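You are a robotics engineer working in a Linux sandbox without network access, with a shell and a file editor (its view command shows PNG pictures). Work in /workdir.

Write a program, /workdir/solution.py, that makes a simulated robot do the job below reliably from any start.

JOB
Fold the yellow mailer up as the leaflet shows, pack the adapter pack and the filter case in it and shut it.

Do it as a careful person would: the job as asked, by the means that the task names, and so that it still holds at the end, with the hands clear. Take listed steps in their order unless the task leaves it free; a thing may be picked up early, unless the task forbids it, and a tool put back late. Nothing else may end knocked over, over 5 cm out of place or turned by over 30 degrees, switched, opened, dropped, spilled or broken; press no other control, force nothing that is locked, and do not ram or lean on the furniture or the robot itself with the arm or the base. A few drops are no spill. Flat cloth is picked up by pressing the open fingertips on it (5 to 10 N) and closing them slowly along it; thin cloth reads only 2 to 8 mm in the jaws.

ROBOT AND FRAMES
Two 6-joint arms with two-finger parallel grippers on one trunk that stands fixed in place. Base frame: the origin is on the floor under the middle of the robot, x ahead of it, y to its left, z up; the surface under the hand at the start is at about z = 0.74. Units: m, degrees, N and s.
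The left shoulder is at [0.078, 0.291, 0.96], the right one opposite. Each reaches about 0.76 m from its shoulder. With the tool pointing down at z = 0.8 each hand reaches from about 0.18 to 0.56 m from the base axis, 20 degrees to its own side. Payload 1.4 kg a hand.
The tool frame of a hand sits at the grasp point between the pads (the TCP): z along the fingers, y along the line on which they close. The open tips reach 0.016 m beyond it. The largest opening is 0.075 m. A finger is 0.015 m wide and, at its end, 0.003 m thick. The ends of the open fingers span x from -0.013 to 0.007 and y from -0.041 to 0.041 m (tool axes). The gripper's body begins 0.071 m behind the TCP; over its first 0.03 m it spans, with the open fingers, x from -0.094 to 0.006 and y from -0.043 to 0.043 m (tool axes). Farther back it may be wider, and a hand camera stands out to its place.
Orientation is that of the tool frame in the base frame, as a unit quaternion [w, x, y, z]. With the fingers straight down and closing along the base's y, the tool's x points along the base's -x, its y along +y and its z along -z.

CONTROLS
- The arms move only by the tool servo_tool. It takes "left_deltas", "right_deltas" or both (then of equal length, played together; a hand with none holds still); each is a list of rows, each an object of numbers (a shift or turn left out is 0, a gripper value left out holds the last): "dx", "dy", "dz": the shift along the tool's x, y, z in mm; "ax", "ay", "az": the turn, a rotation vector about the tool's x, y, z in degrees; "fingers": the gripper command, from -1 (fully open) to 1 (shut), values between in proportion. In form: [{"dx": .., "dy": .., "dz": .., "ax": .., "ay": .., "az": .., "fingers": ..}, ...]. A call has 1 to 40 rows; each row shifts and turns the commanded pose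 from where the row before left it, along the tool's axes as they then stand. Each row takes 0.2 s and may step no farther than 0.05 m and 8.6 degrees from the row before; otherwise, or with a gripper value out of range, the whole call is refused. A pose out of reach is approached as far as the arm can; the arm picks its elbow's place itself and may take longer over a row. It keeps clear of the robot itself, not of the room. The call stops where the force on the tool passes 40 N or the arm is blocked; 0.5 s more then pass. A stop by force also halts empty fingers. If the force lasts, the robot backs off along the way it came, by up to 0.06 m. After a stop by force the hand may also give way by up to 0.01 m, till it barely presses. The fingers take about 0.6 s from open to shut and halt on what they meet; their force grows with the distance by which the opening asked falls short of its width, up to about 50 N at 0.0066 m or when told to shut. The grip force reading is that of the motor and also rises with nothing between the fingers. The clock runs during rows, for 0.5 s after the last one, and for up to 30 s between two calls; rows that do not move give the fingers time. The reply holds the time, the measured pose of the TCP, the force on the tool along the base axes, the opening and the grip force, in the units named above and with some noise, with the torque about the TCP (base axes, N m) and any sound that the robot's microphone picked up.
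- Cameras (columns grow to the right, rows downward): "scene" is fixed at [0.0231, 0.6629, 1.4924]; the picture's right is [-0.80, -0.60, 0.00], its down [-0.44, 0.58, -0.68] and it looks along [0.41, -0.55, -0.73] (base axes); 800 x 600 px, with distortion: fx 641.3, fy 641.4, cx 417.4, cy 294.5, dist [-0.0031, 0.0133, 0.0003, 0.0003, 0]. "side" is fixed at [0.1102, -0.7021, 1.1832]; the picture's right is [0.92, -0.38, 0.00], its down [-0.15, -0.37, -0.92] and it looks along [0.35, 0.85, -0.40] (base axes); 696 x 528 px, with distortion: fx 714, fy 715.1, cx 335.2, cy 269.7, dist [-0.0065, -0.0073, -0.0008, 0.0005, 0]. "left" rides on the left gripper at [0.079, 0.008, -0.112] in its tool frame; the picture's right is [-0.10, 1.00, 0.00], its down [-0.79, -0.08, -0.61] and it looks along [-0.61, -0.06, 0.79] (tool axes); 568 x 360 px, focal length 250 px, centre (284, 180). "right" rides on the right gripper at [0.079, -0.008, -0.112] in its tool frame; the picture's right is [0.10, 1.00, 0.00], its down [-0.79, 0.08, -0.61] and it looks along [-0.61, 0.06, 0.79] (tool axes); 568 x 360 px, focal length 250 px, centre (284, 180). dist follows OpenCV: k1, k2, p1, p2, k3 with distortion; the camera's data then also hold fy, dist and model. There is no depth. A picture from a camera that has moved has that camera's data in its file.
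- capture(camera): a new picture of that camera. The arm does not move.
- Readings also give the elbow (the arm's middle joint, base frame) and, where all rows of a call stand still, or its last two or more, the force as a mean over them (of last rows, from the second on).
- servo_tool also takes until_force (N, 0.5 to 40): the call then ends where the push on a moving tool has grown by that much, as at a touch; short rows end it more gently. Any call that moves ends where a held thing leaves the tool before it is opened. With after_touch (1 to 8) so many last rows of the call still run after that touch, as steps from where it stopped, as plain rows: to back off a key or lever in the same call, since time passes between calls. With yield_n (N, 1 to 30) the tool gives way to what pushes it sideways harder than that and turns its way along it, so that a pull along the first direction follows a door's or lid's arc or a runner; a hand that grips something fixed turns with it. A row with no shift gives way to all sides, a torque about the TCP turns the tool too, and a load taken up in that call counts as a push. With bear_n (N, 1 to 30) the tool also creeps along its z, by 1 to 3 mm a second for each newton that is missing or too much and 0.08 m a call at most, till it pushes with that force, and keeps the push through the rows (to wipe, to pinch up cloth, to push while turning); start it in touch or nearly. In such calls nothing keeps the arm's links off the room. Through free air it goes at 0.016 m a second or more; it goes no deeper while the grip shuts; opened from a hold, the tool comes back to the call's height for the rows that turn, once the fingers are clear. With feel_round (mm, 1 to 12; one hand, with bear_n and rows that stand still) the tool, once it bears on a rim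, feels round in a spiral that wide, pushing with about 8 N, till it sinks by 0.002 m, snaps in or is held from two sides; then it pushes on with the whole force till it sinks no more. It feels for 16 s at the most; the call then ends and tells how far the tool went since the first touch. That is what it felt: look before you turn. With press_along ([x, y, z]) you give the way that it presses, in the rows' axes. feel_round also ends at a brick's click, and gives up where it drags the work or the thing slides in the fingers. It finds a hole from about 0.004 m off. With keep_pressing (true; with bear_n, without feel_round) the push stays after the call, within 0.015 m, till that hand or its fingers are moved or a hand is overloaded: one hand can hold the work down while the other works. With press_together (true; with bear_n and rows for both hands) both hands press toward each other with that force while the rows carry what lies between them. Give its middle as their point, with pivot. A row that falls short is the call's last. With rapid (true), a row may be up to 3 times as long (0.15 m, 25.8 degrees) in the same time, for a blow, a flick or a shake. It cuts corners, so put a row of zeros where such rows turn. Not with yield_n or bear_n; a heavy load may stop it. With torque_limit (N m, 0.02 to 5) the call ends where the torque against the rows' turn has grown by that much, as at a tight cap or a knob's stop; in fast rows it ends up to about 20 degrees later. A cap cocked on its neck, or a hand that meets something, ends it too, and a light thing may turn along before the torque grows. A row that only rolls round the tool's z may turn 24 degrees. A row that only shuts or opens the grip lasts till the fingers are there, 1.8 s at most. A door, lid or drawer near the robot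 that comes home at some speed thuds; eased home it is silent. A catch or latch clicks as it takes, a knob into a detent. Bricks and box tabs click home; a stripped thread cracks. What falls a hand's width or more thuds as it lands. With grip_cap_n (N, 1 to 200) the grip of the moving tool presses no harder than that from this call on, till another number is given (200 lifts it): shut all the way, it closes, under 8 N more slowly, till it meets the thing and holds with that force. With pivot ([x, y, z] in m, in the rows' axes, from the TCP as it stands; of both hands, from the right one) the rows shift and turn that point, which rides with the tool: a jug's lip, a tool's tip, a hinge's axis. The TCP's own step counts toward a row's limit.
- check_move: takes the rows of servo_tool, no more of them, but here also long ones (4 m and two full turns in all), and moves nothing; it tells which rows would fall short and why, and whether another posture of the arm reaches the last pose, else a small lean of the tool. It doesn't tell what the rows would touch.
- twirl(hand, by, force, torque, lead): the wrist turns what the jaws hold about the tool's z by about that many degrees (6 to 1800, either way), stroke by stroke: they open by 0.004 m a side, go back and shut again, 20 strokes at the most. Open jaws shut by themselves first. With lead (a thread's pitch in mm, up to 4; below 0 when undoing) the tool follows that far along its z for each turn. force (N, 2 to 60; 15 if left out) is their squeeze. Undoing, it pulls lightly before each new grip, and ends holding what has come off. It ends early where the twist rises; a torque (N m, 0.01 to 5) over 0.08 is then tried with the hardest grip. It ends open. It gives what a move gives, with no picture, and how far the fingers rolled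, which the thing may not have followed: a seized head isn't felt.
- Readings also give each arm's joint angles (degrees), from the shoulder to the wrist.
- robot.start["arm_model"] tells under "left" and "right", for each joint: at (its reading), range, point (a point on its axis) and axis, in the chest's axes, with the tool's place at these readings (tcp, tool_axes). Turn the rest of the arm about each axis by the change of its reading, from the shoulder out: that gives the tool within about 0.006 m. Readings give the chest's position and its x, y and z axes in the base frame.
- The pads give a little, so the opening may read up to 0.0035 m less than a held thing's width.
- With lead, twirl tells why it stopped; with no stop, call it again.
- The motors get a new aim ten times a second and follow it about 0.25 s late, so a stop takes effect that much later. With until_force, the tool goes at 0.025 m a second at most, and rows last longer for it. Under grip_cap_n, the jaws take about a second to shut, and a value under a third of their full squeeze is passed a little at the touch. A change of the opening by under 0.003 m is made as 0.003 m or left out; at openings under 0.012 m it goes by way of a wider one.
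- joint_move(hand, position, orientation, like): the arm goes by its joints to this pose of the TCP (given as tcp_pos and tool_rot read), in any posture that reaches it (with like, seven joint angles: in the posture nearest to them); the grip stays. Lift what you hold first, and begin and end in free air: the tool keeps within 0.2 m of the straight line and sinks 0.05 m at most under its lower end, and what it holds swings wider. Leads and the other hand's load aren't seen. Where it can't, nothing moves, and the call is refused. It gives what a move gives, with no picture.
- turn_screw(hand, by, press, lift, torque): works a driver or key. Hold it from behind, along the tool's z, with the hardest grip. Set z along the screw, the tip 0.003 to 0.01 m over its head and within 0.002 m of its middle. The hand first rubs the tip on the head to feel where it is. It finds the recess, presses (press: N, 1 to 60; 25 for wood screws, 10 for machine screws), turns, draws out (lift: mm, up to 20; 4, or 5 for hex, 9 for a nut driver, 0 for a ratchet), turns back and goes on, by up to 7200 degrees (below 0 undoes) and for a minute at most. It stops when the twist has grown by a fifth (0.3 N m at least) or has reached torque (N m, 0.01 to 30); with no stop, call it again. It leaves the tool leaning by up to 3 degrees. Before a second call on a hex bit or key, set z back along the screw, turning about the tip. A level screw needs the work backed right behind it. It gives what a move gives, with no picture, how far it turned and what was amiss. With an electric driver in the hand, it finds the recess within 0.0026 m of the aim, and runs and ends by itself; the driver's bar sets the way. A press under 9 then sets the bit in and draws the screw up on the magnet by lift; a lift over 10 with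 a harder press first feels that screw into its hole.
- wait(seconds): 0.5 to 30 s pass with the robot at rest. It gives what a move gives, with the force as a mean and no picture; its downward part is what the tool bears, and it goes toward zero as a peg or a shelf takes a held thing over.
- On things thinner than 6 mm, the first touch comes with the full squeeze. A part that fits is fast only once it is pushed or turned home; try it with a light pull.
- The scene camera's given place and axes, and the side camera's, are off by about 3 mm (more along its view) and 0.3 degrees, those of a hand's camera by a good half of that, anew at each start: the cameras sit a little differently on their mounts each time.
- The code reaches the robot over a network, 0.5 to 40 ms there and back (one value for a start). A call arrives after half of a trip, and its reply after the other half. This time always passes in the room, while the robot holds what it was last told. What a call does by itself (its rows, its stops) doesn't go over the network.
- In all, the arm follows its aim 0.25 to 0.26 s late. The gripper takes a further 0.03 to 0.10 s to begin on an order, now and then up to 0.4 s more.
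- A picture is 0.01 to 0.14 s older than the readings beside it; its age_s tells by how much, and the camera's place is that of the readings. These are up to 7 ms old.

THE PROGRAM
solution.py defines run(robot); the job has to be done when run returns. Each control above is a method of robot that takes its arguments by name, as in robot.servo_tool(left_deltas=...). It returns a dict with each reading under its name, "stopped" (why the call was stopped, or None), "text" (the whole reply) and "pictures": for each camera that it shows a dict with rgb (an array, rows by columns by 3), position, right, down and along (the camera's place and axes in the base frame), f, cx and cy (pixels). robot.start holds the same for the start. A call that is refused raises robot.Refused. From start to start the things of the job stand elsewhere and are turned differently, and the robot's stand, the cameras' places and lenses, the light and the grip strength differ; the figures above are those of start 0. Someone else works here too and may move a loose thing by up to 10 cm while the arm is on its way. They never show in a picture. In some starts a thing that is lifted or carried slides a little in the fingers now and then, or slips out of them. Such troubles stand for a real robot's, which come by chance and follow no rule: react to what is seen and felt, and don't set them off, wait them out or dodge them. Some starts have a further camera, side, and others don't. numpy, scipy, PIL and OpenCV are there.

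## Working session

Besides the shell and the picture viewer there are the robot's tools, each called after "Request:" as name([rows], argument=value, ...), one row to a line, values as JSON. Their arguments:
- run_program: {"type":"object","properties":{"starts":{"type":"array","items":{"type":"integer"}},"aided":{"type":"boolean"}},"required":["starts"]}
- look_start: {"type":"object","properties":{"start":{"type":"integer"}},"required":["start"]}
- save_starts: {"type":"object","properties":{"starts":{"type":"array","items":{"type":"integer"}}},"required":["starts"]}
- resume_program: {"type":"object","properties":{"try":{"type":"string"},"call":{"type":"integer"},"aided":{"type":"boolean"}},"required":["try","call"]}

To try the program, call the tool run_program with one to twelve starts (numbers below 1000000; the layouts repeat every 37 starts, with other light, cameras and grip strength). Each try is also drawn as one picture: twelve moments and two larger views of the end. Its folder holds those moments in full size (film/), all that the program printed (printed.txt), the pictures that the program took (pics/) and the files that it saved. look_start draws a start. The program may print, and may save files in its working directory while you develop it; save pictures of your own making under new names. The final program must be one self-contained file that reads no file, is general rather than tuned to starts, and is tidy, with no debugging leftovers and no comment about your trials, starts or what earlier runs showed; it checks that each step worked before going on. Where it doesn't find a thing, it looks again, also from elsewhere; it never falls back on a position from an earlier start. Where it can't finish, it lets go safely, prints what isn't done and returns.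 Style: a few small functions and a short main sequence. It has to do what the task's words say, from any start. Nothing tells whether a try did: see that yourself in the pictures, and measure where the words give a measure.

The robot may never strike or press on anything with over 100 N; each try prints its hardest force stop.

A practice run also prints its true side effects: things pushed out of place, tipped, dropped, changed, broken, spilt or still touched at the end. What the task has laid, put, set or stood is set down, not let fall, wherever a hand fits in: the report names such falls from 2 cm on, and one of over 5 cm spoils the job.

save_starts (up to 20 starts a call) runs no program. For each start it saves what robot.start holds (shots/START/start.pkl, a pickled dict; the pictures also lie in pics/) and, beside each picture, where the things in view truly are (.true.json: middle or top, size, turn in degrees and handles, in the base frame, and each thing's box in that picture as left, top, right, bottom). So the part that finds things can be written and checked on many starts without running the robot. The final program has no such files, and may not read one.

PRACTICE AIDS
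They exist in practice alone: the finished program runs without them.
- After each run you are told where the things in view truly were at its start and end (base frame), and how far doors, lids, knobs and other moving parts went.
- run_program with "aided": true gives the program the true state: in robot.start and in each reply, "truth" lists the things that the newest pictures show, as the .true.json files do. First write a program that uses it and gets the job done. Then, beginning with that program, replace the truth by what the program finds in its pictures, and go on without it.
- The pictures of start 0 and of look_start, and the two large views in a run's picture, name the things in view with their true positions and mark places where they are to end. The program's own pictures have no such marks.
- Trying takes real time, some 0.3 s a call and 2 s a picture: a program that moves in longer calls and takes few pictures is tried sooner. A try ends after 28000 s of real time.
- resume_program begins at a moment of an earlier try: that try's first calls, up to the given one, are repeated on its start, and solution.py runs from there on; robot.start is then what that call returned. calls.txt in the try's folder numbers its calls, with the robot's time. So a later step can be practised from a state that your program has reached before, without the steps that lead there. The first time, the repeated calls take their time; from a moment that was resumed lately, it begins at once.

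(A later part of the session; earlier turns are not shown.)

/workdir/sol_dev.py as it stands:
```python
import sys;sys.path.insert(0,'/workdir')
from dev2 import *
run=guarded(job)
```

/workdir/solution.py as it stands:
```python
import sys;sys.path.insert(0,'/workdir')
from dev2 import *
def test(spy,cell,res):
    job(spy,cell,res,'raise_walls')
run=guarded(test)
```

Request:
resume_program(try="113_start2964", call=141, aided=true)

```text
start 2964: the program ran to its end; ended at 285 s after 23 calls; force stops 1, the hardest at 40 N; side effects: none; picture: runs/117_start2964/film.png
truly, at the start (base frame, m): yellow mailer middle [0.317, 0.136, 0.741], turned -151.0 degrees; adapter pack middle [0.286, -0.217, 0.753], turned 14.0 degrees; yellow mailer inside top [0.319, 0.133, 0.743], turned -151.0 degrees; filter case middle [0.308, -0.305, 0.752], turned 14.0 degrees; yellow mailer right lid wing middle [0.316, -0.064, 0.741], turned to 0.0 degrees (shut 90.0, open 0.0); goods tray middle [0.297, -0.261, 0.746], turned 14.0 degrees; yellow mailer right outer wall middle [0.214, 0.078, 0.741], turned to -0.0 degrees (shut 90.0, open 0.0); yellow mailer right wall top middle [0.184, 0.061, 0.741], turned to 0.0 degrees (shut 90.0, open 0.0); yellow mailer right back ear middle [0.264, 0.007, 0.741], turned to 0.0 degrees (shut 90.0, open 0.0); yellow mailer tuck flap middle [0.442, -0.085, 0.741], turned to -0.0 degrees (shut 90.0, open 0.0); yellow mailer right front ear middle [0.179, 0.157, 0.741], turned to -0.0 degrees (shut 90.0, open 0.0); yellow mailer back wall middle [0.36, 0.06, 0.741], turned to -0.0 degrees (shut 90.0, open 0.0); yellow mailer lid middle [0.402, -0.014, 0.741], turned to -0.0 degrees (shut 90.0, open 0.0);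 yellow mailer right inner wall middle [0.155, 0.045, 0.741], turned to 0.0 degrees (shut 90.0, open 0.0); yellow mailer front wall middle [0.275, 0.212, 0.741], turned to 0.0 degrees (shut 90.0, open 0.0); yellow mailer left outer wall middle [0.421, 0.194, 0.741], turned to -0.0 degrees (shut 90.0, open 0.0)
truly, at the end (base frame, m): yellow mailer middle [0.372, 0.143, 0.741], turned -83.0 degrees; adapter pack middle [0.286, -0.217, 0.753], turned 14.0 degrees; yellow mailer inside top [0.376, 0.144, 0.743], turned -83.0 degrees; filter case middle [0.308, -0.305, 0.752], turned 14.0 degrees; yellow mailer right lid wing middle [0.433, 0.051, 0.858], turned to 0.3 degrees (shut 90.0, open 0.0); yellow mailer left lid wing middle [0.407, 0.248, 0.858], turned to 0.5 degrees (shut 90.0, open 0.0); yellow mailer left front ear middle [0.294, 0.244, 0.77], turned to -0.6 degrees (shut 90.0, open 0.0); yellow mailer right front ear middle [0.322, 0.026, 0.77], turned to -0.6 degrees (shut 90.0, open 0.0); yellow mailer tuck flap middle [0.415, 0.149, 0.939], turned to 0.4 degrees (shut 90.0, open 0.0); yellow mailer right wall top middle [0.391, -0.008, 0.742], turned to -0.5 degrees (shut 90.0, open 0.0); yellow mailer right outer wall middle [0.387, 0.025, 0.742], turned to 0.0 degrees (shut 90.0, open 0.0); yellow mailer left wall top middle [0.352, 0.295, 0.742], turned to 0.2 degrees (shut 90.0, open 0.0); yellow mailer left outer wall middle [0.357, 0.261, 0.742], turned to 0.4 degrees (shut 90.0, open 0.0); yellow mailer lid middle [0.42, 0.15, 0.857], turned to -0.3 degrees (shut 90.0, open 0.0); yellow mailer right inner wall middle [0.395, -0.041, 0.742], turned to 0.4 degrees (shut 90.0, open 0.0); yellow mailer left inner wall middle [0.348, 0.328, 0.742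], turned to -0.0 degrees (shut 90.0, open 0.0)
truly, parts that move: yellow mailer right lid wing turns from 90 (shut) to 0 (open) degrees: 0 at the start, 0 to 0.3 on the way, 0.3 at the end; yellow mailer right outer wall turns from 90 (shut) to 0 (open) degrees: -0 at the start, -0 to 0.9 on the way, 0 at the end; yellow mailer right wall top turns from 90 (shut) to 0 (open) degrees: 0 at the start, -0.5 to 0.1 on the way, -0.5 at the end; yellow mailer right back ear turns from 90 (shut) to 0 (open) degrees: 0 at the start, -57.1 to 0.4 on the way, -30.6 at the end; yellow mailer tuck flap turns from 90 (shut) to 0 (open) degrees: -0 at the start, -0 to 0.7 on the way, 0.4 at the end; yellow mailer right front ear turns from 90 (shut) to 0 (open) degrees: -0 at the start, -0.6 to -0 on the way, -0.6 at the end; yellow mailer back wall turns from 90 (shut) to 0 (open) degrees: -0 at the start, -0.2 to 155.7 on the way, 94.8 at the end; yellow mailer lid turns from 90 (shut) to 0 (open) degrees: -0 at the start, -2.4 to 9.4 on the way, -0.3 at the end
resumed at (1, 'fold the front wall') 141
  !STOP 144 raise_back_wall stopped in row 5 (left hand): the force on the tool passed its limit at 40 N (the readings are from
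```

Request:
resume_program(try="113_start2968", call=106, aided=true)

```text
start 2968: the program ran to its end; ended at 226 s after 22 calls; force stops 1, the hardest at 40 N; side effects: none; picture: runs/118_start2968/film.png
truly, at the start (base frame, m): yellow mailer middle [0.346, 0.073, 0.741], turned -89.0 degrees; adapter pack middle [0.252, -0.227, 0.753], turned 44.0 degrees; yellow mailer inside top [0.35, 0.073, 0.743], turned -89.0 degrees; filter case middle [0.314, -0.291, 0.752], turned 44.0 degrees; yellow mailer front wall middle [0.259, 0.071, 0.741], turned to 0.0 degrees (shut 90.0, open 0.0); yellow mailer right front ear middle [0.263, -0.039, 0.741], turned to -0.0 degrees (shut 90.0, open 0.0); yellow mailer right outer wall middle [0.349, -0.046, 0.741], turned to -0.0 degrees (shut 90.0, open 0.0); yellow mailer left front ear middle [0.257, 0.181, 0.741], turned to -0.0 degrees (shut 90.0, open 0.0); yellow mailer right wall top middle [0.349, -0.08, 0.741], turned to 0.0 degrees (shut 90.0, open 0.0); yellow mailer left outer wall middle [0.343, 0.192, 0.741], turned to -0.0 degrees (shut 90.0, open 0.0); yellow mailer back wall middle [0.433, 0.075, 0.741], turned to -0.0 degrees (shut 90.0, open 0.0); goods tray middle [0.283, -0.259, 0.746], turned 44.0 degrees; yellow mailer right inner wall middle [0.35, -0.113, 0.741], turned to 0.0 degrees (shut 90.0, open 0.0); yellow mailer right back ear middle [0.434, -0.035, 0.741], turned to 0.0 degrees (shut 90.0, open 0.0); yellow mailer left wall top middle [0.342, 0.226, 0.741], turned to 0.0 degrees (shut 90.0, open 0.0); yellow mailer left back ear middle [0.429, 0.185, 0.741], turned to 0.0 degrees (shut 90.0, open 0.0)
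truly, at the end (base frame, m): yellow mailer middle [0.362, 0.149, 0.742], turned -83.0 degrees; adapter pack middle [0.252, -0.227, 0.753], turned 44.0 degrees; yellow mailer inside top [0.366, 0.149, 0.743], turned -83.0 degrees; filter case middle [0.314, -0.291, 0.752], turned 44.0 degrees; yellow mailer left lid wing middle [0.395, 0.253, 0.858], turned to 0.2 degrees (shut 90.0, open 0.0); yellow mailer right lid wing middle [0.42, 0.055, 0.858], turned to 0.1 degrees (shut 90.0, open 0.0); yellow mailer left front ear middle [0.282, 0.249, 0.769], turned to -0.4 degrees (shut 90.0, open 0.0); yellow mailer right front ear middle [0.309, 0.031, 0.769], turned to -0.4 degrees (shut 90.0, open 0.0); yellow mailer tuck flap middle [0.4, 0.153, 0.938], turned to 0.1 degrees (shut 90.0, open 0.0); yellow mailer left outer wall middle [0.347, 0.267, 0.742], turned to 0.0 degrees (shut 90.0, open 0.0); yellow mailer left wall top middle [0.343, 0.3, 0.742], turned to 0.0 degrees (shut 90.0, open 0.0); yellow mailer lid middle [0.408, 0.154, 0.857], turned to 0.0 degrees (shut 90.0, open 0.0); yellow mailer right wall top middle [0.38, -0.003, 0.742], turned to -0.5 degrees (shut 90.0, open 0.0); yellow mailer right outer wall middle [0.376, 0.03, 0.742], turned to 0.0 degrees (shut 90.0, open 0.0); yellow mailer right inner wall middle [0.384, -0.036, 0.741], turned to 0.5 degrees (shut 90.0, open 0.0); yellow mailer left inner wall middle [0.339, 0.333, 0.742], turned to -0.0 degrees (shut 90.0, open 0.0)
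truly, parts that move: yellow mailer front wall turns from 90 (shut) to 0 (open) degrees: 0 at the start, 0 to 139.8 on the way, 70 at the end; yellow mailer right front ear turns from 90 (shut) to 0 (open) degrees: -0 at the start, -10.2 to 0.2 on the way, -0.4 at the end; yellow mailer right outer wall turns from 90 (shut) to 0 (open) degrees: -0 at the start, -0.1 to 1.5 on the way, 0 at the end; yellow mailer left front ear turns from 90 (shut) to 0 (open) degrees: -0 at the start, -10.2 to 0.3 on the way, -0.4 at the end; yellow mailer right wall top turns from 90 (shut) to 0 (open) degrees: 0 at the start, -0.5 to 0.2 on the way, -0.5 at the end; yellow mailer left outer wall turns from 90 (shut) to 0 (open) degrees: -0 at the start, -0 to 0.9 on the way, 0 at the end; yellow mailer back wall turns from 90 (shut) to 0 (open) degrees: -0 at the start, -0.6 to 156.9 on the way, 96 at the end; yellow mailer right inner wall turns from 90 (shut) to 0 (open) degrees: 0 at the start, 0 to 0.6 on the way, 0.5 at the end
resumed at (1, 'fold the front wall') 106
```

```bash
cd /workdir; cut -c1-200 runs/118_start2968/log.txt; sed -n 94,122p runs/113_start2968/log.txt | cut -c1-200
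```

```text
ACT fold the back wall 1
107 raise_back_wall:971 L[251,71,58][-2,0,-3]w74F[-2,0,3] R[-58,53,32][1,1,3]w39F[0,1,1]  fw=83 M=(359,147,7,0,0) ada=(252,-227,753,44,0) fil=(314,-291,752,44,0) goo=(283,-259,746,44,0) 
108 raise_back_wall:973 R[-78,53,68][-2,1,-3]w3F[1,4,-4]  fw=43 bw=-1 M=(363,151,8,37,3) 
109 raise_back_wall:974 L[255,35,38][2,6,-3]w74F[2,8,5]  M=(363,151,8,37,4) 
110 raise_back_wall:975 R[-59,53,78][-1,1,-1]w40F[-1,-1,-4]  fw=82 bw=2 lid=1 row=1 M=(364,150,6,2,1) 
111 raise_back_wall:976 R[-45,121,85][0,1,0]w16F[-2,-2,0]  M=(364,149,6,2,1) 
112 raise_back_wall:977 R[-18,78,11][2,0,0]w0F[1,0,3]  M=(363,149,6,2,1) 
113 raise_back_wall:977 R[-22,80,-2][25,-29,23]w0F[2,2,12]  fw=81 bw=3 lid=2 M=(363,149,6,1,0) 
114 raise_back_wall:978 L[14,26,209][3,1,-5]w75F[5,2,0]  bw=99 lid=9 row=2 M=(362,149,7,2,1) 
115 raise_back_wall:979 wait lid=8 row=1 M=(362,149,7,1,0) 
116 raise_back_wall:980 L[231,26,126][0,-1,-2]w75F[3,0,0]  bw=50 lid=1 M=(362,149,7,0,0) 
117 raise_back_wall:981 R[3,182,18][3,-3,1]w70F[4,3,-2]  M=(362,148,7,0,0) 
118 fold_back_wall:992 R[0,184,10][0,-1,0]w70F[0,0,2]   
119 fold_back_wall:992 R[-6,187,-1][25,-27,22]w70F[2,0,20]  row=0 M=(362,149,7,1,0) 
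120 fold_back_wall:993 L[16,29,81][-2,-3,5]w74F[-2,0,5]  bw=136 lid=3 lbe=-2 rbe=-2 
121 fold_back_wall:995 L[4,28,67][19,-12,22]w73F[6,10,26]  bw=144 lid=6 lbe=-12 rbe=-12 M=(362,149,7,0,0) 
122 fold_back_wall:996 wait fw=70 bw=157 lid=-2 lbe=-60 rbe=-61 
123 fold_back_wall:997 L[58,31,85][-1,0,0]w75F[-5,-2,1]  bw=96 lid=0 lbe=-33 rbe=-34 riw=1 M=(362,149,7,1,0) 
124 fold_back_wall:998 L[-1,176,84][-1,1,-6]w0F[3,3,-2]   
125 lift_off:909 R[-2,186,101][-2,1,-1]w70F[1,0,-3]  riw=0 
126 survey:755 L[-42,126,148][0,-1,-2]w75F[2,1,0] R[-44,133,149][-1,-1,-1]w73F[1,1,0]   
127 survey:756 capture  
128 survey:756 capture  
  seen 0.61 0.92 [364.1 149.8   7.4] [2.1 0.8 0.4] fw=74/70 bw=95/96 lfe=1/-0 lbe=-34/-33 rfe=0/-0 rbe=-34/-34
MARK (1, 'fold the back wall') call 128 t=225.8 real=89
MARK (2, 'raise_walls') call 128 t=225.8 real=89
MARK (1, 'lay_out') call 84 t=111.9 real=191
ACT fold the front wall 1
85 park:657 R[-70,355,196][2,3,-4]w0F[0,0,-1]   
86 catch_front_wall:916 L[-88,27,9][-5,2,-2]w75F[-1,1,3]   
87 catch_front_wall:916 L[-89,28,3][3,3,4]w75F[-1,-5,22]   
88 catch_front_wall:917 L[-89,28,2][3,3,4]w75F[0,-3,20]   
89 catch_front_wall:918 L[-85,28,4][0,3,6]w66F[-3,-1,2]  M=(357,145,8,0,0) 
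  !STOP 89 catch_front_wall stopped in row 3 (left hand): the force on the tool passed its limit at 40 N (the readings are from 
90 catch_front_wall:918 L[-86,28,2][-1,3,4]w66F[-6,-4,26] R[-72,354,199][0,1,-1]w0F[0,0,-1]  fw=1 
91 catch_front_wall:920 L[-88,31,4][-1,8,8]w66F[-3,-4,28]  fw=7 
92 catch_front_wall:920 L[-80,27,19][-24,14,21]w64F[0,-2,27]  fw=33 
93 catch_front_wall:921 L[-78,26,77][2,1,-3]w75F[1,-1,-2]  fw=10 M=(357,145,8,1,0) 
94 survey:755 L[-43,127,148][-1,2,-2]w75F[-1,-1,-1] R[-41,134,151][1,0,1]w75F[0,0,1]   
95 survey:756 capture  
96 survey:756 capture  
  seen 0.83 0.93 [360.3 145.2   8.5] [3.3 0.2 0.5] fw=12/10 lfe=0/0 rfe=0/0
ACT fold the front wall 2
97 fold_front_wall:936 L[-99,24,55][0,-1,-1]w59F[-1,1,0] R[24,50,104][-1,0,1]w36F[1,2,1]   
98 fold_front_wall:937 R[24,49,11][-1,-1,1]w15F[5,2,-1]   
99 fold_front_wall:937 R[21,52,-2][17,-30,33]w0F[1,0,18]  low=0 M=(357,145,8,0,0) 
100 fold_front_wall:939 L[8,26,32][-24,9,-2]w59F[-1,-3,9]  fw=139 lfe=-6 rfe=-6 M=(359,147,7,0,0) 
101 fold_front_wall:941 wait fw=140 lfe=-10 rfe=-10 
102 fold_front_wall:942 L[-46,26,90][-1,1,-3]w59F[1,0,-2]  fw=83 lfe=0 rfe=0 
103 lift_off:909 R[25,48,103][0,-2,0]w0F[-6,-5,1]   
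104 survey:755 L[-42,127,146][-1,1,-4]w75F[2,0,0] R[-42,133,148][-2,-1,-2]w75F[2,1,0]   
105 survey:756 capture  
106 survey:756 capture  
  seen 0.71 0.90 [361.9 148.2   7. ] [ 2.9  1.2 -0. ] fw=84/83 lfe=1/-0 rfe=0/-0
MARK (1, 'fold the front wall') call 106 t=165.6 real=254
```

```bash
cd /workdir; cp sol_dev.py solution.py; cp final.py old/final_119.py
```

```text
(no output)
```

Request:
run_program(starts=[2972,2973,2974,2975,2976,2977,2978,2979,2980,2981,2982,2983], aided=true)

```text
start 2972: the program ran to its end; ended at 655 s after 312 calls; force stops 0; side effects: none; picture: runs/119_start2972/film.png
truly, at the start (base frame, m): yellow mailer middle [0.411, 0.013, 0.741], turned -83.0 degrees; adapter pack middle [0.29, -0.295, 0.753], turned 73.0 degrees; yellow mailer inside top [0.415, 0.013, 0.743], turned -83.0 degrees; filter case middle [0.376, -0.321, 0.752], turned 73.0 degrees; goods tray middle [0.333, -0.308, 0.746], turned 73.0 degrees; yellow mailer right inner wall middle [0.433, -0.172, 0.741], turned to 0.0 degrees (shut 90.0, open 0.0); yellow mailer right front ear middle [0.339, -0.107, 0.741], turned to -0.0 degrees (shut 90.0, open 0.0); yellow mailer right wall top middle [0.429, -0.139, 0.741], turned to 0.0 degrees (shut 90.0, open 0.0); yellow mailer left inner wall middle [0.388, 0.198, 0.741], turned to 0.0 degrees (shut 90.0, open 0.0); yellow mailer right outer wall middle [0.425, -0.105, 0.741], turned to -0.0 degrees (shut 90.0, open 0.0); yellow mailer left wall top middle [0.392, 0.164, 0.741], turned to 0.0 degrees (shut 90.0, open 0.0); yellow mailer left outer wall middle [0.396, 0.131, 0.741], turned to -0.0 degrees (shut 90.0, open 0.0); yellow mailer right back ear middle [0.509, -0.086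, 0.741], turned to 0.0 degrees (shut 90.0, open 0.0); yellow mailer left front ear middle [0.312, 0.111, 0.741], turned to -0.0 degrees (shut 90.0, open 0.0); yellow mailer front wall middle [0.325, 0.002, 0.741], turned to 0.0 degrees (shut 90.0, open 0.0); teal t-shirt middle [0.619, -0.482, 0.79], its own corners (two of the hem, then the upper outer ends) [[0.576, -0.58, 0.746], [0.594, -0.548, 0.745], [0.659, -0.579, 0.775], [0.644, -0.578, 0.748]], the middle of its top edge [0.64, -0.423, 0.823], 12% lying open
truly, at the end (base frame, m): yellow mailer middle [0.399, 0.148, 0.741], turned -81.0 degrees; adapter pack middle [0.388, 0.186, 0.752], turned 100.0 degrees; yellow mailer inside top [0.403, 0.148, 0.743], turned -81.0 degrees; filter case middle [0.406, 0.114, 0.751], turned 100.0 degrees; yellow mailer right wall top middle [0.413, 0.064, 0.803], turned to 82.0 degrees (shut 90.0, open 0.0); yellow mailer left wall top middle [0.385, 0.232, 0.803], turned to 83.8 degrees (shut 90.0, open 0.0); yellow mailer right front ear middle [0.381, 0.058, 0.771], turned to 89.5 degrees (shut 90.0, open 0.0); yellow mailer left front ear middle [0.353, 0.226, 0.771], turned to 89.5 degrees (shut 90.0, open 0.0); yellow mailer right outer wall middle [0.413, 0.06, 0.772], turned to 89.6 degrees (shut 90.0, open 0.0); yellow mailer right lid wing middle [0.412, 0.072, 0.778], turned to 90.1 degrees (shut 90.0, open 0.0); yellow mailer left outer wall middle [0.384, 0.235, 0.772], turned to 89.6 degrees (shut 90.0, open 0.0); yellow mailer right inner wall middle [0.412, 0.067, 0.773], turned to 97.3 degrees (shut 90.0, open 0.0); yellow mailer left lid wing middle [0.387, 0.221, 0.778], turned to 96.0 degrees (shut 90.0, open 0.0); yellow mailer left inner wall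 middle [0.385, 0.228, 0.773], turned to 95.5 degrees (shut 90.0, open 0.0); yellow mailer right back ear middle [0.443, 0.069, 0.77], turned to 89.5 degrees (shut 90.0, open 0.0); yellow mailer left back ear middle [0.415, 0.237, 0.77], turned to 89.5 degrees (shut 90.0, open 0.0)
truly, parts that move: yellow mailer right inner wall turns from 90 (shut) to 0 (open) degrees: 0 at the start, 0 to 106.6 on the way, 97.3 at the end; yellow mailer right front ear turns from 90 (shut) to 0 (open) degrees: -0 at the start, -12.3 to 145.7 on the way, 89.5 at the end; yellow mailer right wall top turns from 90 (shut) to 0 (open) degrees: 0 at the start, -0.5 to 99.3 on the way, 82 at the end; yellow mailer left inner wall turns from 90 (shut) to 0 (open) degrees: 0 at the start, 0 to 108.6 on the way, 95.5 at the end; yellow mailer right outer wall turns from 90 (shut) to 0 (open) degrees: -0 at the start, -0.1 to 90.4 on the way, 89.6 at the end; yellow mailer left wall top turns from 90 (shut) to 0 (open) degrees: 0 at the start, -0.3 to 99 on the way, 83.8 at the end; yellow mailer left outer wall turns from 90 (shut) to 0 (open) degrees: -0 at the start, -0 to 90.4 on the way, 89.6 at the end; yellow mailer right back ear turns from 90 (shut) to 0 (open) degrees: 0 at the start, -52.5 to 136.2 on the way, 89.5 at the end
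  solved 1.7 [5, 5] [409.5  13.3   7. ] [411.  13.   7.]
slide the mailer within reach x2
  solved 2.1 [5, 5] [389.8 152.5  10.9] [391. 151.  11.]
fold the left lid wing x2

start 2973: the program ran to its end; ended at 629 s after 305 calls; force stops 0; side effects: none; picture: runs/119_start2973/film.png
truly, at the start (base frame, m): yellow mailer middle [0.33, 0.175, 0.741], turned -123.0 degrees; adapter pack middle [0.526, -0.135, 0.753], turned -90.0 degrees; yellow mailer inside top [0.333, 0.173, 0.743], turned -123.0 degrees; filter case middle [0.436, -0.136, 0.752], turned -90.0 degrees; yellow mailer front wall middle [0.257, 0.223, 0.741], turned to 0.0 degrees (shut 90.0, open 0.0); yellow mailer left front ear middle [0.319, 0.314, 0.741], turned to -0.0 degrees (shut 90.0, open 0.0); yellow mailer left outer wall middle [0.395, 0.275, 0.741], turned to -0.0 degrees (shut 90.0, open 0.0); yellow mailer left wall top middle [0.414, 0.303, 0.741], turned to 0.0 degrees (shut 90.0, open 0.0); yellow mailer left inner wall middle [0.432, 0.331, 0.741], turned to 0.0 degrees (shut 90.0, open 0.0); yellow mailer right outer wall middle [0.264, 0.076, 0.741], turned to -0.0 degrees (shut 90.0, open 0.0); yellow mailer right wall top middle [0.245, 0.048, 0.741], turned to 0.0 degrees (shut 90.0, open 0.0); yellow mailer back wall middle [0.402, 0.127, 0.741], turned to -0.0 degrees (shut 90.0, open 0.0); yellow mailer left back ear middle [0.462, 0.22, 0.741], turned to 0.0 degrees (shut 90.0, open 0.0); yellow mailer right inner wall middle [0.227, 0.02, 0.741], turned to 0.0 degrees (shut 90.0, open 0.0); yellow mailer right back ear middle [0.341, 0.036, 0.741], turned to 0.0 degrees (shut 90.0, open 0.0); yellow mailer lid middle [0.474, 0.08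, 0.741], turned to -0.0 degrees (shut 90.0, open 0.0)
truly, at the end (base frame, m): yellow mailer middle [0.396, 0.153, 0.741], turned -77.0 degrees; adapter pack middle [0.386, 0.192, 0.752], turned -77.0 degrees; yellow mailer inside top [0.4, 0.154, 0.743], turned -77.0 degrees; filter case middle [0.403, 0.123, 0.751], turned -76.0 degrees; yellow mailer right wall top middle [0.414, 0.07, 0.803], turned to 82.6 degrees (shut 90.0, open 0.0); yellow mailer left wall top middle [0.377, 0.237, 0.803], turned to 82.6 degrees (shut 90.0, open 0.0); yellow mailer right front ear middle [0.383, 0.063, 0.771], turned to 89.5 degrees (shut 90.0, open 0.0); yellow mailer left front ear middle [0.346, 0.23, 0.771], turned to 89.5 degrees (shut 90.0, open 0.0); yellow mailer right outer wall middle [0.415, 0.067, 0.772], turned to 89.6 degrees (shut 90.0, open 0.0); yellow mailer left outer wall middle [0.376, 0.24, 0.772], turned to 89.6 degrees (shut 90.0, open 0.0); yellow mailer right lid wing middle [0.413, 0.079, 0.778], turned to 91.8 degrees (shut 90.0, open 0.0); yellow mailer right inner wall middle [0.414, 0.074, 0.773], turned to 96.7 degrees (shut 90.0, open 0.0); yellow mailer left lid wing middle [0.38, 0.228, 0.778], turned to 92.7 degrees (shut 90.0, open 0.0); yellow mailer left inner wall middle [0.378, 0.233, 0.773], turned to 96.6 degrees (shut 90.0, open 0.0); yellow mailer left back ear middle [0.407, 0.243, 0.77], turned to 89.5 degrees (shut 90.0, open 0.0); yellow mailer right back ear middle [0.444, 0.077, 0.77], turned to 89.5 degrees (shut 90.0, open 0.0)
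truly, parts that move: yellow mailer front wall turns from 90 (shut) to 0 (open) degrees: 0 at the start, 0 to 140.3 on the way, 89.2 at the end; yellow mailer left front ear turns from 90 (shut) to 0 (open) degrees: -0 at the start, -11.3 to 143.8 on the way, 89.5 at the end; yellow mailer left outer wall turns from 90 (shut) to 0 (open) degrees: -0 at the start, -0 to 90.4 on the way, 89.6 at the end; yellow mailer left wall top turns from 90 (shut) to 0 (open) degrees: 0 at the start, -0.5 to 99.3 on the way, 82.6 at the end; yellow mailer left inner wall turns from 90 (shut) to 0 (open) degrees: 0 at the start, 0 to 109.2 on the way, 96.6 at the end; yellow mailer right outer wall turns from 90 (shut) to 0 (open) degrees: -0 at the start, -0.4 to 90.4 on the way, 89.6 at the end; yellow mailer right wall top turns from 90 (shut) to 0 (open) degrees: 0 at the start, -0.5 to 99.3 on the way, 82.6 at the end; yellow mailer back wall turns from 90 (shut) to 0 (open) degrees: -0 at the start, -0.2 to 155.6 on the way, 91.2 at the end
  solved 1.7 [5, 5] [335.9 175.9 -33.7] [330. 175. -33.]
slide the mailer within reach x3
  solved 2.0 [5, 5] [396.  152.4  12.1] [390. 151.  12.]

start 2974: the program ran to its end; ended at 649 s after 322 calls; force stops 0; side effects: none; picture: runs/119_start2974/film.png
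truly, at the start (base frame, m): yellow mailer middle [0.306, 0.061, 0.741], turned -64.0 degrees; adapter pack middle [0.251, -0.255, 0.753], turned 80.0 degrees; yellow mailer inside top [0.31, 0.063, 0.743], turned -64.0 degrees; filter case middle [0.34, -0.271, 0.752], turned 80.0 degrees; goods tray middle [0.295, -0.263, 0.746], turned 80.0 degrees; yellow mailer back wall middle [0.384, 0.099, 0.741], turned to -0.0 degrees (shut 90.0, open 0.0); yellow mailer front wall middle [0.228, 0.023, 0.741], turned to 0.0 degrees (shut 90.0, open 0.0); yellow mailer left outer wall middle [0.254, 0.168, 0.741], turned to -0.0 degrees (shut 90.0, open 0.0); yellow mailer left back ear middle [0.334, 0.197, 0.741], turned to 0.0 degrees (shut 90.0, open 0.0); yellow mailer right outer wall middle [0.359, -0.046, 0.741], turned to -0.0 degrees (shut 90.0, open 0.0); yellow mailer right back ear middle [0.432, 0.0, 0.741], turned to 0.0 degrees (shut 90.0, open 0.0); yellow mailer left wall top middle [0.239, 0.198, 0.741], turned to 0.0 degrees (shut 90.0, open 0.0); yellow mailer lid middle [0.461, 0.137, 0.741], turned to -0.0 degrees (shut 90.0, open 0.0); yellow mailer left front ear middle [0.181, 0.122, 0.741], turned to -0.0 degrees (shut 90.0, open 0.0); yellow mailer right inner wall middle [0.388, -0.106, 0.741], turned to 0.0 degrees (shut 90.0, open 0.0); yellow mailer right front ear middle [0.278, -0.075, 0.741], turned to -0.0 degrees (shut 90.0, open 0.0)
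truly, at the end (base frame, m): yellow mailer middle [0.406, 0.142, 0.741], turned -79.0 degrees; adapter pack middle [0.399, 0.178, 0.752], turned 101.0 degrees; yellow mailer inside top [0.41, 0.143, 0.743], turned -79.0 degrees; filter case middle [0.416, 0.109, 0.751], turned 100.0 degrees; yellow mailer left wall top middle [0.39, 0.226, 0.803], turned to 82.8 degrees (shut 90.0, open 0.0); yellow mailer right wall top middle [0.421, 0.058, 0.803], turned to 82.1 degrees (shut 90.0, open 0.0); yellow mailer right front ear middle [0.39, 0.053, 0.771], turned to 89.5 degrees (shut 90.0, open 0.0); yellow mailer left front ear middle [0.359, 0.22, 0.771], turned to 89.5 degrees (shut 90.0, open 0.0); yellow mailer left outer wall middle [0.39, 0.229, 0.772], turned to 89.6 degrees (shut 90.0, open 0.0); yellow mailer right outer wall middle [0.422, 0.055, 0.772], turned to 89.6 degrees (shut 90.0, open 0.0); yellow mailer left lid wing middle [0.392, 0.218, 0.778], turned to 89.0 degrees (shut 90.0, open 0.0); yellow mailer right lid wing middle [0.42, 0.068, 0.778], turned to 93.6 degrees (shut 90.0, open 0.0); yellow mailer left inner wall middle [0.391, 0.222, 0.773], turned to 96.4 degrees (shut 90.0, open 0.0); yellow mailer right inner wall middle [0.421, 0.062, 0.773], turned to 97.2 degrees (shut 90.0, open 0.0); yellow mailer left back ear middle [0.421, 0.231, 0.77], turned to 89.5 degrees (shut 90.0, open 0.0); yellow mailer right back ear middle [0.452, 0.064, 0.77], turned to 89.5 degrees (shut 90.0, open 0.0)
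truly, parts that move: yellow mailer back wall turns from 90 (shut) to 0 (open) degrees: -0 at the start, -0.6 to 156 on the way, 91.2 at the end; yellow mailer front wall turns from 90 (shut) to 0 (open) degrees: 0 at the start, 0 to 140 on the way, 89.2 at the end; yellow mailer left outer wall turns from 90 (shut) to 0 (open) degrees: -0 at the start, -0.1 to 90.4 on the way, 89.6 at the end; yellow mailer left back ear turns from 90 (shut) to 0 (open) degrees: 0 at the start, -57.7 to 142.2 on the way, 89.5 at the end; yellow mailer right outer wall turns from 90 (shut) to 0 (open) degrees: -0 at the start, -0.1 to 90.4 on the way, 89.6 at the end; yellow mailer right back ear turns from 90 (shut) to 0 (open) degrees: 0 at the start, -58.1 to 143.3 on the way, 89.5 at the end; yellow mailer left wall top turns from 90 (shut) to 0 (open) degrees: 0 at the start, -0.5 to 98.7 on the way, 82.8 at the end; yellow mailer lid turns from 90 (shut) to 0 (open) degrees: -0 at the start, -2.7 to 91.2 on the way, 91.2 at the end
  solved 2.4 [5, 5] [302.9  59.7  26.3] [306.  61.  26.]
slide the mailer within reach x3
  solved 2.6 [5, 5] [340.8 141.9  10.9] [345. 142.  11.]

start 2975: the program ran to its end; ended at 672 s after 331 calls; force stops 0; side effects: none; picture: runs/119_start2975/film.png
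truly, at the start (base frame, m): yellow mailer middle [0.417, 0.052, 0.741], turned -146.0 degrees; adapter pack middle [0.485, -0.379, 0.753], turned -107.0 degrees; yellow mailer inside top [0.419, 0.048, 0.743], turned -146.0 degrees; filter case middle [0.399, -0.352, 0.752], turned -107.0 degrees; goods tray middle [0.442, -0.366, 0.746], turned -107.0 degrees; yellow mailer right lid wing middle [0.431, -0.148, 0.741], turned to 0.0 degrees (shut 90.0, open 0.0); yellow mailer right back ear middle [0.374, -0.081, 0.741], turned to 0.0 degrees (shut 90.0, open 0.0); yellow mailer right inner wall middle [0.263, -0.052, 0.741], turned to -0.0 degrees (shut 90.0, open 0.0); yellow mailer right wall top middle [0.29, -0.033, 0.741], turned to -0.0 degrees (shut 90.0, open 0.0); yellow mailer tuck flap middle [0.559, -0.16, 0.741], turned to -0.0 degrees (shut 90.0, open 0.0); yellow mailer left front ear middle [0.461, 0.184, 0.741], turned to -0.0 degrees (shut 90.0, open 0.0); yellow mailer lid middle [0.513, -0.092, 0.741], turned to -0.0 degrees (shut 90.0, open 0.0); yellow mailer right outer wall middle [0.318, -0.015, 0.741], turned to -0.0 degrees (shut 90.0, open 0.0); yellow mailer front wall middle [0.369, 0.124, 0.741], turned to 0.0 degrees (shut 90.0, open 0.0); yellow mailer back wall middle [0.466, -0.021, 0.741], turned to -0.0 degrees (shut 90.0, open 0.0); yellow mailer right front ear middle [0.278, 0.062, 0.741], turned to -0.0 degrees (shut 90.0, open 0.0)
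truly, at the end (base frame, m): yellow mailer middle [0.41, 0.138, 0.741], turned -83.0 degrees; adapter pack middle [0.398, 0.174, 0.752], turned -82.0 degrees; yellow mailer inside top [0.414, 0.139, 0.743], turned -83.0 degrees; filter case middle [0.414, 0.106, 0.751], turned -84.0 degrees; yellow mailer right wall top middle [0.421, 0.054, 0.803], turned to 82.1 degrees (shut 90.0, open 0.0); yellow mailer left wall top middle [0.4, 0.223, 0.803], turned to 82.9 degrees (shut 90.0, open 0.0); yellow mailer right front ear middle [0.389, 0.05, 0.771], turned to 89.5 degrees (shut 90.0, open 0.0); yellow mailer left front ear middle [0.368, 0.219, 0.771], turned to 89.5 degrees (shut 90.0, open 0.0); yellow mailer right outer wall middle [0.421, 0.05, 0.772], turned to 89.6 degrees (shut 90.0, open 0.0); yellow mailer right lid wing middle [0.42, 0.063, 0.778], turned to 92.4 degrees (shut 90.0, open 0.0); yellow mailer right inner wall middle [0.42, 0.057, 0.773], turned to 97.2 degrees (shut 90.0, open 0.0); yellow mailer left outer wall middle [0.399, 0.226, 0.772], turned to 89.6 degrees (shut 90.0, open 0.0); yellow mailer left lid wing middle [0.401, 0.215, 0.778], turned to 89.7 degrees (shut 90.0, open 0.0); yellow mailer left inner wall middle [0.4, 0.219, 0.773], turned to 96.3 degrees (shut 90.0, open 0.0); yellow mailer right back ear middle [0.451, 0.057, 0.77], turned to 89.5 degrees (shut 90.0, open 0.0); yellow mailer left back ear middle [0.43, 0.226, 0.77], turned to 89.5 degrees (shut 90.0, open 0.0)
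truly, parts that move: yellow mailer right lid wing turns from 90 (shut) to 0 (open) degrees: 0 at the start, 0 to 155.1 on the way, 92.4 at the end; yellow mailer right back ear turns from 90 (shut) to 0 (open) degrees: 0 at the start, -58.6 to 138.4 on the way, 89.5 at the end; yellow mailer right inner wall turns from 90 (shut) to 0 (open) degrees: -0 at the start, -0 to 103.6 on the way, 97.2 at the end; yellow mailer right wall top turns from 90 (shut) to 0 (open) degrees: -0 at the start, -0.5 to 99 on the way, 82.1 at the end; yellow mailer tuck flap turns from 90 (shut) to 0 (open) degrees: -0 at the start, -2.1 to 119.8 on the way, 88.3 at the end; yellow mailer left front ear turns from 90 (shut) to 0 (open) degrees: -0 at the start, -9.6 to 142.6 on the way, 89.5 at the end; yellow mailer lid turns from 90 (shut) to 0 (open) degrees: -0 at the start, -3 to 91.3 on the way, 91.2 at the end; yellow mailer right outer wall turns from 90 (shut) to 0 (open) degrees: -0 at the start, -0.4 to 90.4 on the way, 89.6 at the end
  solved 1.9 [5, 5] [411.1  52.1 -56.2] [417.  52. -56.]
slide the mailer within reach x4
  solved 1.9 [5, 5] [393.1 140.4   6.7] [400. 139.   7.]
fold the front wall x3
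  !STOP 211 roll_side stopped in row 7 (right hand): the held thing left the tool; the commanded pose is now the measured

start 2976: the program ran to its end; ended at 615 s after 295 calls; force stops 0; side effects: none; picture: runs/119_start2976/film.png
truly, at the start (base frame, m): yellow mailer middle [0.337, 0.166, 0.741], turned -92.0 degrees; adapter pack middle [0.298, -0.19, 0.753], turned 34.0 degrees; yellow mailer inside top [0.341, 0.166, 0.743], turned -92.0 degrees; filter case middle [0.349, -0.264, 0.752], turned 34.0 degrees; yellow mailer back wall middle [0.424, 0.162, 0.741], turned to -0.0 degrees (shut 90.0, open 0.0); yellow mailer front wall middle [0.251, 0.17, 0.741], turned to 0.0 degrees (shut 90.0, open 0.0); yellow mailer right outer wall middle [0.332, 0.047, 0.741], turned to -0.0 degrees (shut 90.0, open 0.0); yellow mailer right back ear middle [0.418, 0.053, 0.741], turned to 0.0 degrees (shut 90.0, open 0.0); yellow mailer left outer wall middle [0.342, 0.285, 0.741], turned to -0.0 degrees (shut 90.0, open 0.0); yellow mailer left back ear middle [0.428, 0.272, 0.741], turned to 0.0 degrees (shut 90.0, open 0.0); yellow mailer right wall top middle [0.331, 0.013, 0.741], turned to 0.0 degrees (shut 90.0, open 0.0); yellow mailer right front ear middle [0.247, 0.06, 0.741], turned to -0.0 degrees (shut 90.0, open 0.0); yellow mailer lid middle [0.51, 0.159, 0.741], turned to -0.0 degrees (shut 90.0, open 0.0); yellow mailer left front ear middle [0.256, 0.28, 0.741], turned to -0.0 degrees (shut 90.0, open 0.0); yellow mailer left wall top middle [0.344, 0.319, 0.741], turned to 0.0 degrees (shut 90.0, open 0.0); yellow mailer right lid wing middle [0.506, 0.059, 0.741], turned to 0.0 degrees (shut 90.0, open 0.0)
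truly, at the end (base frame, m): yellow mailer middle [0.411, 0.145, 0.741], turned -76.0 degrees; adapter pack middle [0.4, 0.179, 0.752], turned 105.0 degrees; yellow mailer inside top [0.415, 0.146, 0.743], turned -76.0 degrees; filter case middle [0.423, 0.113, 0.751], turned 15.0 degrees; yellow mailer right wall top middle [0.431, 0.062, 0.803], turned to 83.3 degrees (shut 90.0, open 0.0); yellow mailer left wall top middle [0.391, 0.228, 0.803], turned to 84.1 degrees (shut 90.0, open 0.0); yellow mailer right front ear middle [0.4, 0.055, 0.771], turned to 89.5 degrees (shut 90.0, open 0.0); yellow mailer left front ear middle [0.36, 0.22, 0.771], turned to 89.5 degrees (shut 90.0, open 0.0); yellow mailer right outer wall middle [0.431, 0.059, 0.772], turned to 89.6 degrees (shut 90.0, open 0.0); yellow mailer left outer wall middle [0.39, 0.231, 0.772], turned to 89.6 degrees (shut 90.0, open 0.0); yellow mailer right lid wing middle [0.429, 0.072, 0.778], turned to 93.4 degrees (shut 90.0, open 0.0); yellow mailer left lid wing middle [0.393, 0.219, 0.778], turned to 92.4 degrees (shut 90.0, open 0.0); yellow mailer right inner wall middle [0.43, 0.066, 0.773], turned to 96.0 degrees (shut 90.0, open 0.0); yellow mailer left inner wall middle [0.392, 0.224, 0.773], turned to 95.2 degrees (shut 90.0, open 0.0); yellow mailer left back ear middle [0.421, 0.235, 0.77], turned to 89.5 degrees (shut 90.0, open 0.0); yellow mailer right back ear middle [0.461, 0.07, 0.77], turned to 89.5 degrees (shut 90.0, open 0.0)
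truly, parts that move: yellow mailer back wall turns from 90 (shut) to 0 (open) degrees: -0 at the start, -0.2 to 155.8 on the way, 91.2 at the end; yellow mailer front wall turns from 90 (shut) to 0 (open) degrees: 0 at the start, 0 to 140.1 on the way, 89.2 at the end; yellow mailer right outer wall turns from 90 (shut) to 0 (open) degrees: -0 at the start, -0.3 to 90.4 on the way, 89.6 at the end; yellow mailer right back ear turns from 90 (shut) to 0 (open) degrees: 0 at the start, -57.3 to 145.2 on the way, 89.5 at the end; yellow mailer left outer wall turns from 90 (shut) to 0 (open) degrees: -0 at the start, -0.1 to 90.4 on the way, 89.6 at the end; yellow mailer left back ear turns from 90 (shut) to 0 (open) degrees: 0 at the start, -57.3 to 136.8 on the way, 89.5 at the end; yellow mailer right wall top turns from 90 (shut) to 0 (open) degrees: 0 at the start, -0.6 to 99.3 on the way, 83.3 at the end; yellow mailer right front ear turns from 90 (shut) to 0 (open) degrees: -0 at the start, -10.9 to 141 on the way, 89.5 at the end
  solved 2.2 [5, 5] [335.5 166.4  -3.1] [337. 166.  -2.]
slide the mailer within reach x2
  solved 1.7 [5, 5] [396.5 138.8  12.3] [399. 144.  13.]
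  !KEY 156 roll_side left  ow 2: the arm would meet the other arm; short by 0.006 m and 0.0 degrees)
  !KEY 157 roll_side left  ow 1: the arm would meet the other arm; short by 0.013 m and 0.0 degrees)
  !KEY 158 roll_side left  ow 1: the arm would meet the other arm; short by 0.012 m and 0.0 degrees)
  !KEY 159 roll_side left  ow 1: the arm would meet the other arm; short by 0.011 m and 0.0 degrees)
  !KEY 160 roll_side left  ow 1: the arm would meet the other arm; short by 0.01 m and 0.0 degrees)
  !KEY 161 roll_side left  ow 1: the arm would meet the other arm; short by 0.009 m and 0.0 degrees)

start 2977: the program ran to its end; ended at 635 s after 311 calls; force stops 0; side effects: none; picture: runs/119_start2977/film.png
truly, at the start (base frame, m): yellow mailer middle [0.366, 0.257, 0.741], turned -103.0 degrees; adapter pack middle [0.347, -0.202, 0.753], turned 171.0 degrees; yellow mailer inside top [0.37, 0.256, 0.743], turned -103.0 degrees; filter case middle [0.362, -0.113, 0.752], turned 171.0 degrees; yellow mailer left outer wall middle [0.393, 0.373, 0.741], turned to -0.0 degrees (shut 90.0, open 0.0); yellow mailer left front ear middle [0.307, 0.383, 0.741], turned to -0.0 degrees (shut 90.0, open 0.0); yellow mailer front wall middle [0.282, 0.276, 0.741], turned to 0.0 degrees (shut 90.0, open 0.0); yellow mailer left wall top middle [0.4, 0.406, 0.741], turned to 0.0 degrees (shut 90.0, open 0.0); yellow mailer left back ear middle [0.474, 0.346, 0.741], turned to 0.0 degrees (shut 90.0, open 0.0); yellow mailer back wall middle [0.451, 0.238, 0.741], turned to -0.0 degrees (shut 90.0, open 0.0); yellow mailer left inner wall middle [0.407, 0.439, 0.741], turned to 0.0 degrees (shut 90.0, open 0.0); goods tray middle [0.355,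 -0.157, 0.746], turned 171.0 degrees; yellow mailer right outer wall middle [0.34, 0.141, 0.741], turned to -0.0 degrees (shut 90.0, open 0.0); yellow mailer right front ear middle [0.259, 0.169, 0.741], turned to -0.0 degrees (shut 90.0, open 0.0); yellow mailer right inner wall middle [0.325, 0.076, 0.741], turned to 0.0 degrees (shut 90.0, open 0.0); yellow mailer left lid wing middle [0.557, 0.316, 0.741], turned to 0.0 degrees (shut 90.0, open 0.0)
truly, at the end (base frame, m): yellow mailer middle [0.416, 0.14, 0.741], turned -82.0 degrees; adapter pack middle [0.406, 0.178, 0.752], turned 99.0 degrees; filter case middle [0.424, 0.109, 0.751], turned -172.0 degrees; yellow mailer right wall top middle [0.428, 0.055, 0.803], turned to 81.7 degrees (shut 90.0, open 0.0); yellow mailer left wall top middle [0.404, 0.224, 0.803], turned to 83.3 degrees (shut 90.0, open 0.0); yellow mailer right front ear middle [0.397, 0.051, 0.771], turned to 89.5 degrees (shut 90.0, open 0.0); yellow mailer left front ear middle [0.372, 0.219, 0.771], turned to 89.5 degrees (shut 90.0, open 0.0); yellow mailer right outer wall middle [0.429, 0.052, 0.772], turned to 89.6 degrees (shut 90.0, open 0.0); yellow mailer left outer wall middle [0.403, 0.227, 0.772], turned to 89.6 degrees (shut 90.0, open 0.0); yellow mailer right lid wing middle [0.427, 0.065, 0.778], turned to 94.4 degrees (shut 90.0, open 0.0); yellow mailer right inner wall middle [0.428, 0.059, 0.773], turned to 97.5 degrees (shut 90.0, open 0.0); yellow mailer left lid wing middle [0.406, 0.214, 0.778], turned to 94.9 degrees (shut 90.0, open 0.0); yellow mailer left inner wall middle [0.405, 0.22, 0.773], turned to 96.0 degrees (shut 90.0, open 0.0); goods tray middle [0.355, -0.157, 0.746], turned 171.0 degrees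; yellow mailer lid middle [0.416, 0.14, 0.8], turned to 91.2 degrees (shut 90.0, open 0.0); yellow mailer front wall middle [0.36, 0.132, 0.772], turned to 89.2 degrees (shut 90.0, open 0.0)
truly, parts that move: yellow mailer left outer wall turns from 90 (shut) to 0 (open) degrees: -0 at the start, -0 to 90.4 on the way, 89.6 at the end; yellow mailer left front ear turns from 90 (shut) to 0 (open) degrees: -0 at the start, -7.7 to 144.7 on the way, 89.5 at the end; yellow mailer front wall turns from 90 (shut) to 0 (open) degrees: 0 at the start, 0 to 138.6 on the way, 89.2 at the end; yellow mailer left wall top turns from 90 (shut) to 0 (open) degrees: 0 at the start, -0.5 to 99.5 on the way, 83.3 at the end; yellow mailer left back ear turns from 90 (shut) to 0 (open) degrees: 0 at the start, -58.7 to 146.3 on the way, 89.5 at the end; yellow mailer back wall turns from 90 (shut) to 0 (open) degrees: -0 at the start, -0.2 to 156.2 on the way, 91.2 at the end; yellow mailer left inner wall turns from 90 (shut) to 0 (open) degrees: 0 at the start, 0 to 105.3 on the way, 96 at the end; yellow mailer right outer wall turns from 90 (shut) to 0 (open) degrees: -0 at the start, -0.4 to 90.4 on the way, 89.6 at the end
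  solved 4.9 [5, 5] [355.2 260.9 -12.3] [366. 257. -13.]
slide the mailer within reach x3
  solved 3.1 [5, 5] [389.4 175.3  12.4] [401. 170.  12.]

start 2978: the program ran to its end; ended at 617 s after 302 calls; force stops 0; side effects: none; picture: runs/119_start2978/film.png
truly, at the start (base frame, m): yellow mailer middle [0.438, 0.139, 0.741], turned -117.0 degrees; adapter pack middle [0.598, -0.159, 0.753], turned -113.0 degrees; yellow mailer inside top [0.441, 0.137, 0.743], turned -117.0 degrees; filter case middle [0.515, -0.124, 0.752], turned -113.0 degrees; yellow mailer left front ear middle [0.412, 0.276, 0.741], turned to -0.0 degrees (shut 90.0, open 0.0); yellow mailer front wall middle [0.361, 0.179, 0.741], turned to 0.0 degrees (shut 90.0, open 0.0); yellow mailer left inner wall middle [0.523, 0.304, 0.741], turned to 0.0 degrees (shut 90.0, open 0.0); yellow mailer left wall top middle [0.508, 0.275, 0.741], turned to 0.0 degrees (shut 90.0, open 0.0); yellow mailer left outer wall middle [0.492, 0.245, 0.741], turned to -0.0 degrees (shut 90.0, open 0.0)
truly, at the end (base frame, m): yellow mailer middle [0.408, 0.14, 0.741], turned -81.0 degrees; adapter pack middle [0.4, 0.175, 0.752], turned -81.0 degrees; yellow mailer inside top [0.412, 0.141, 0.743], turned -81.0 degrees; filter case middle [0.413, 0.107, 0.751], turned -170.0 degrees; yellow mailer right wall top middle [0.421, 0.056, 0.803], turned to 82.7 degrees (shut 90.0, open 0.0); yellow mailer left wall top middle [0.395, 0.225, 0.803], turned to 83.4 degrees (shut 90.0, open 0.0); yellow mailer right front ear middle [0.389, 0.051, 0.771], turned to 89.5 degrees (shut 90.0, open 0.0); yellow mailer left front ear middle [0.364, 0.22, 0.771], turned to 89.5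 degrees (shut 90.0, open 0.0); yellow mailer right outer wall middle [0.421, 0.053, 0.772], turned to 89.6 degrees (shut 90.0, open 0.0); yellow mailer right lid wing middle [0.42, 0.065, 0.778], turned to 92.7 degrees (shut 90.0, open 0.0); yellow mailer right inner wall middle [0.42, 0.06, 0.773], turned to 96.5 degrees (shut 90.0, open 0.0); yellow mailer left outer wall middle [0.395, 0.228, 0.772], turned to 89.6 degrees (shut 90.0, open 0.0); yellow mailer left lid wing middle [0.397, 0.215, 0.778], turned to 94.7 degrees (shut 90.0, open 0.0); yellow mailer left inner wall middle [0.396, 0.221, 0.773], turned to 95.9 degrees (shut 90.0, open 0.0); yellow mailer right back ear middle [0.451, 0.061, 0.77], turned to 89.5 degrees (shut 90.0, open 0.0); yellow mailer left back ear middle [0.426, 0.229, 0.77], turned to 89.5 degrees (shut 90.0, open 0.0)
truly, parts that move: yellow mailer left front ear turns from 90 (shut) to 0 (open) degrees: -0 at the start, -14.8 to 143.5 on the way, 89.5 at the end; yellow mailer front wall turns from 90 (shut) to 0 (open) degrees: 0 at the start, 0 to 142 on the way, 89.2 at the end; yellow mailer left inner wall turns from 90 (shut) to 0 (open) degrees: 0 at the start, 0 to 110.7 on the way, 95.9 at the end; yellow mailer left wall top turns from 90 (shut) to 0 (open) degrees: 0 at the start, -0.4 to 99.2 on the way, 83.4 at the end; yellow mailer left outer wall turns from 90 (shut) to 0 (open) degrees: -0 at the start, -0 to 90.4 on the way, 89.6 at the end; yellow mailer left back ear turns from 90 (shut) to 0 (open) degrees: 0 at the start, -56.9 to 147.6 on the way, 89.5 at the end; yellow mailer right front ear turns from 90 (shut) to 0 (open) degrees: -0 at the start, -14.8 to 144.2 on the way, 89.5 at the end; yellow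 mailer back wall turns from 90 (shut) to 0 (open) degrees: -0 at the start, -0.3 to 155.9 on the way, 91.2 at the end
  solved 1.9 [5, 5] [430.5 146.4 -26.6] [438. 139. -27.]
slide the mailer within reach x3
  solved 1.9 [5, 5] [377.  146.1   7.9] [385. 138.   7.]

start 2979: the program ran to its end; ended at 626 s after 302 calls; force stops 0; side effects: none; picture: runs/119_start2979/film.png
truly, at the start (base frame, m): yellow mailer middle [0.453, 0.165, 0.741], turned -54.0 degrees; adapter pack middle [0.422, -0.238, 0.753], turned -129.0 degrees; yellow mailer inside top [0.456, 0.167, 0.743], turned -54.0 degrees; filter case middle [0.352, -0.181, 0.752], turned -129.0 degrees; yellow mailer front wall middle [0.383, 0.113, 0.741], turned to 0.0 degrees (shut 90.0, open 0.0); yellow mailer left front ear middle [0.319, 0.203, 0.741], turned to -0.0 degrees (shut 90.0, open 0.0); yellow mailer right front ear middle [0.449, 0.025, 0.741], turned to -0.0 degrees (shut 90.0, open 0.0); yellow mailer left outer wall middle [0.383, 0.261, 0.741], turned to -0.0 degrees (shut 90.0, open 0.0); yellow mailer left wall top middle [0.363, 0.288, 0.741], turned to 0.0 degrees (shut 90.0, open 0.0); yellow mailer left inner wall middle [0.343, 0.315, 0.741], turned to 0.0 degrees (shut 90.0, open 0.0); yellow mailer right outer wall middle [0.523, 0.068, 0.741], turned to -0.0 degrees (shut 90.0, open 0.0); yellow mailer back wall middle [0.523, 0.216, 0.741], turned to -0.0 degrees (shut 90.0, open 0.0); yellow mailer right wall top middle [0.543, 0.041, 0.741], turned to 0.0 degrees (shut 90.0, open 0.0); yellow mailer left back ear middle [0.457, 0.304, 0.741], turned to 0.0 degrees (shut 90.0, open 0.0); goods tray middle [0.387, -0.209, 0.746], turned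 -129.0 degrees; yellow mailer right inner wall middle [0.563, 0.014, 0.741], turned to 0.0 degrees (shut 90.0, open 0.0)
truly, at the end (base frame, m): yellow mailer middle [0.407, 0.14, 0.741], turned -76.0 degrees; adapter pack middle [0.396, 0.174, 0.752], turned -74.0 degrees; yellow mailer inside top [0.41, 0.141, 0.743], turned -76.0 degrees; filter case middle [0.421, 0.11, 0.751], turned -164.0 degrees; yellow mailer left wall top middle [0.385, 0.222, 0.803], turned to 83.4 degrees (shut 90.0, open 0.0); yellow mailer right wall top middle [0.428, 0.057, 0.803], turned to 82.4 degrees (shut 90.0, open 0.0); yellow mailer left front ear middle [0.354, 0.214, 0.771], turned to 89.5 degrees (shut 90.0, open 0.0); yellow mailer right front ear middle [0.397, 0.049, 0.771], turned to 89.5 degrees (shut 90.0, open 0.0); yellow mailer left outer wall middle [0.385, 0.225, 0.772], turned to 89.6 degrees (shut 90.0, open 0.0); yellow mailer left lid wing middle [0.388, 0.213, 0.778], turned to 93.3 degrees (shut 90.0, open 0.0); yellow mailer left inner wall middle [0.386, 0.218, 0.773], turned to 95.8 degrees (shut 90.0, open 0.0); yellow mailer right outer wall middle [0.429, 0.054, 0.772], turned to 89.6 degrees (shut 90.0, open 0.0); yellow mailer right lid wing middle [0.426, 0.066, 0.778], turned to 91.2 degrees (shut 90.0, open 0.0); yellow mailer right inner wall middle [0.427, 0.061, 0.773], turned to 96.9 degrees (shut 90.0, open 0.0); yellow mailer left back ear middle [0.415, 0.23, 0.77], turned to 89.5 degrees (shut 90.0, open 0.0); yellow mailer right back ear middle [0.458, 0.065, 0.77], turned to 89.5 degrees (shut 90.0, open 0.0)
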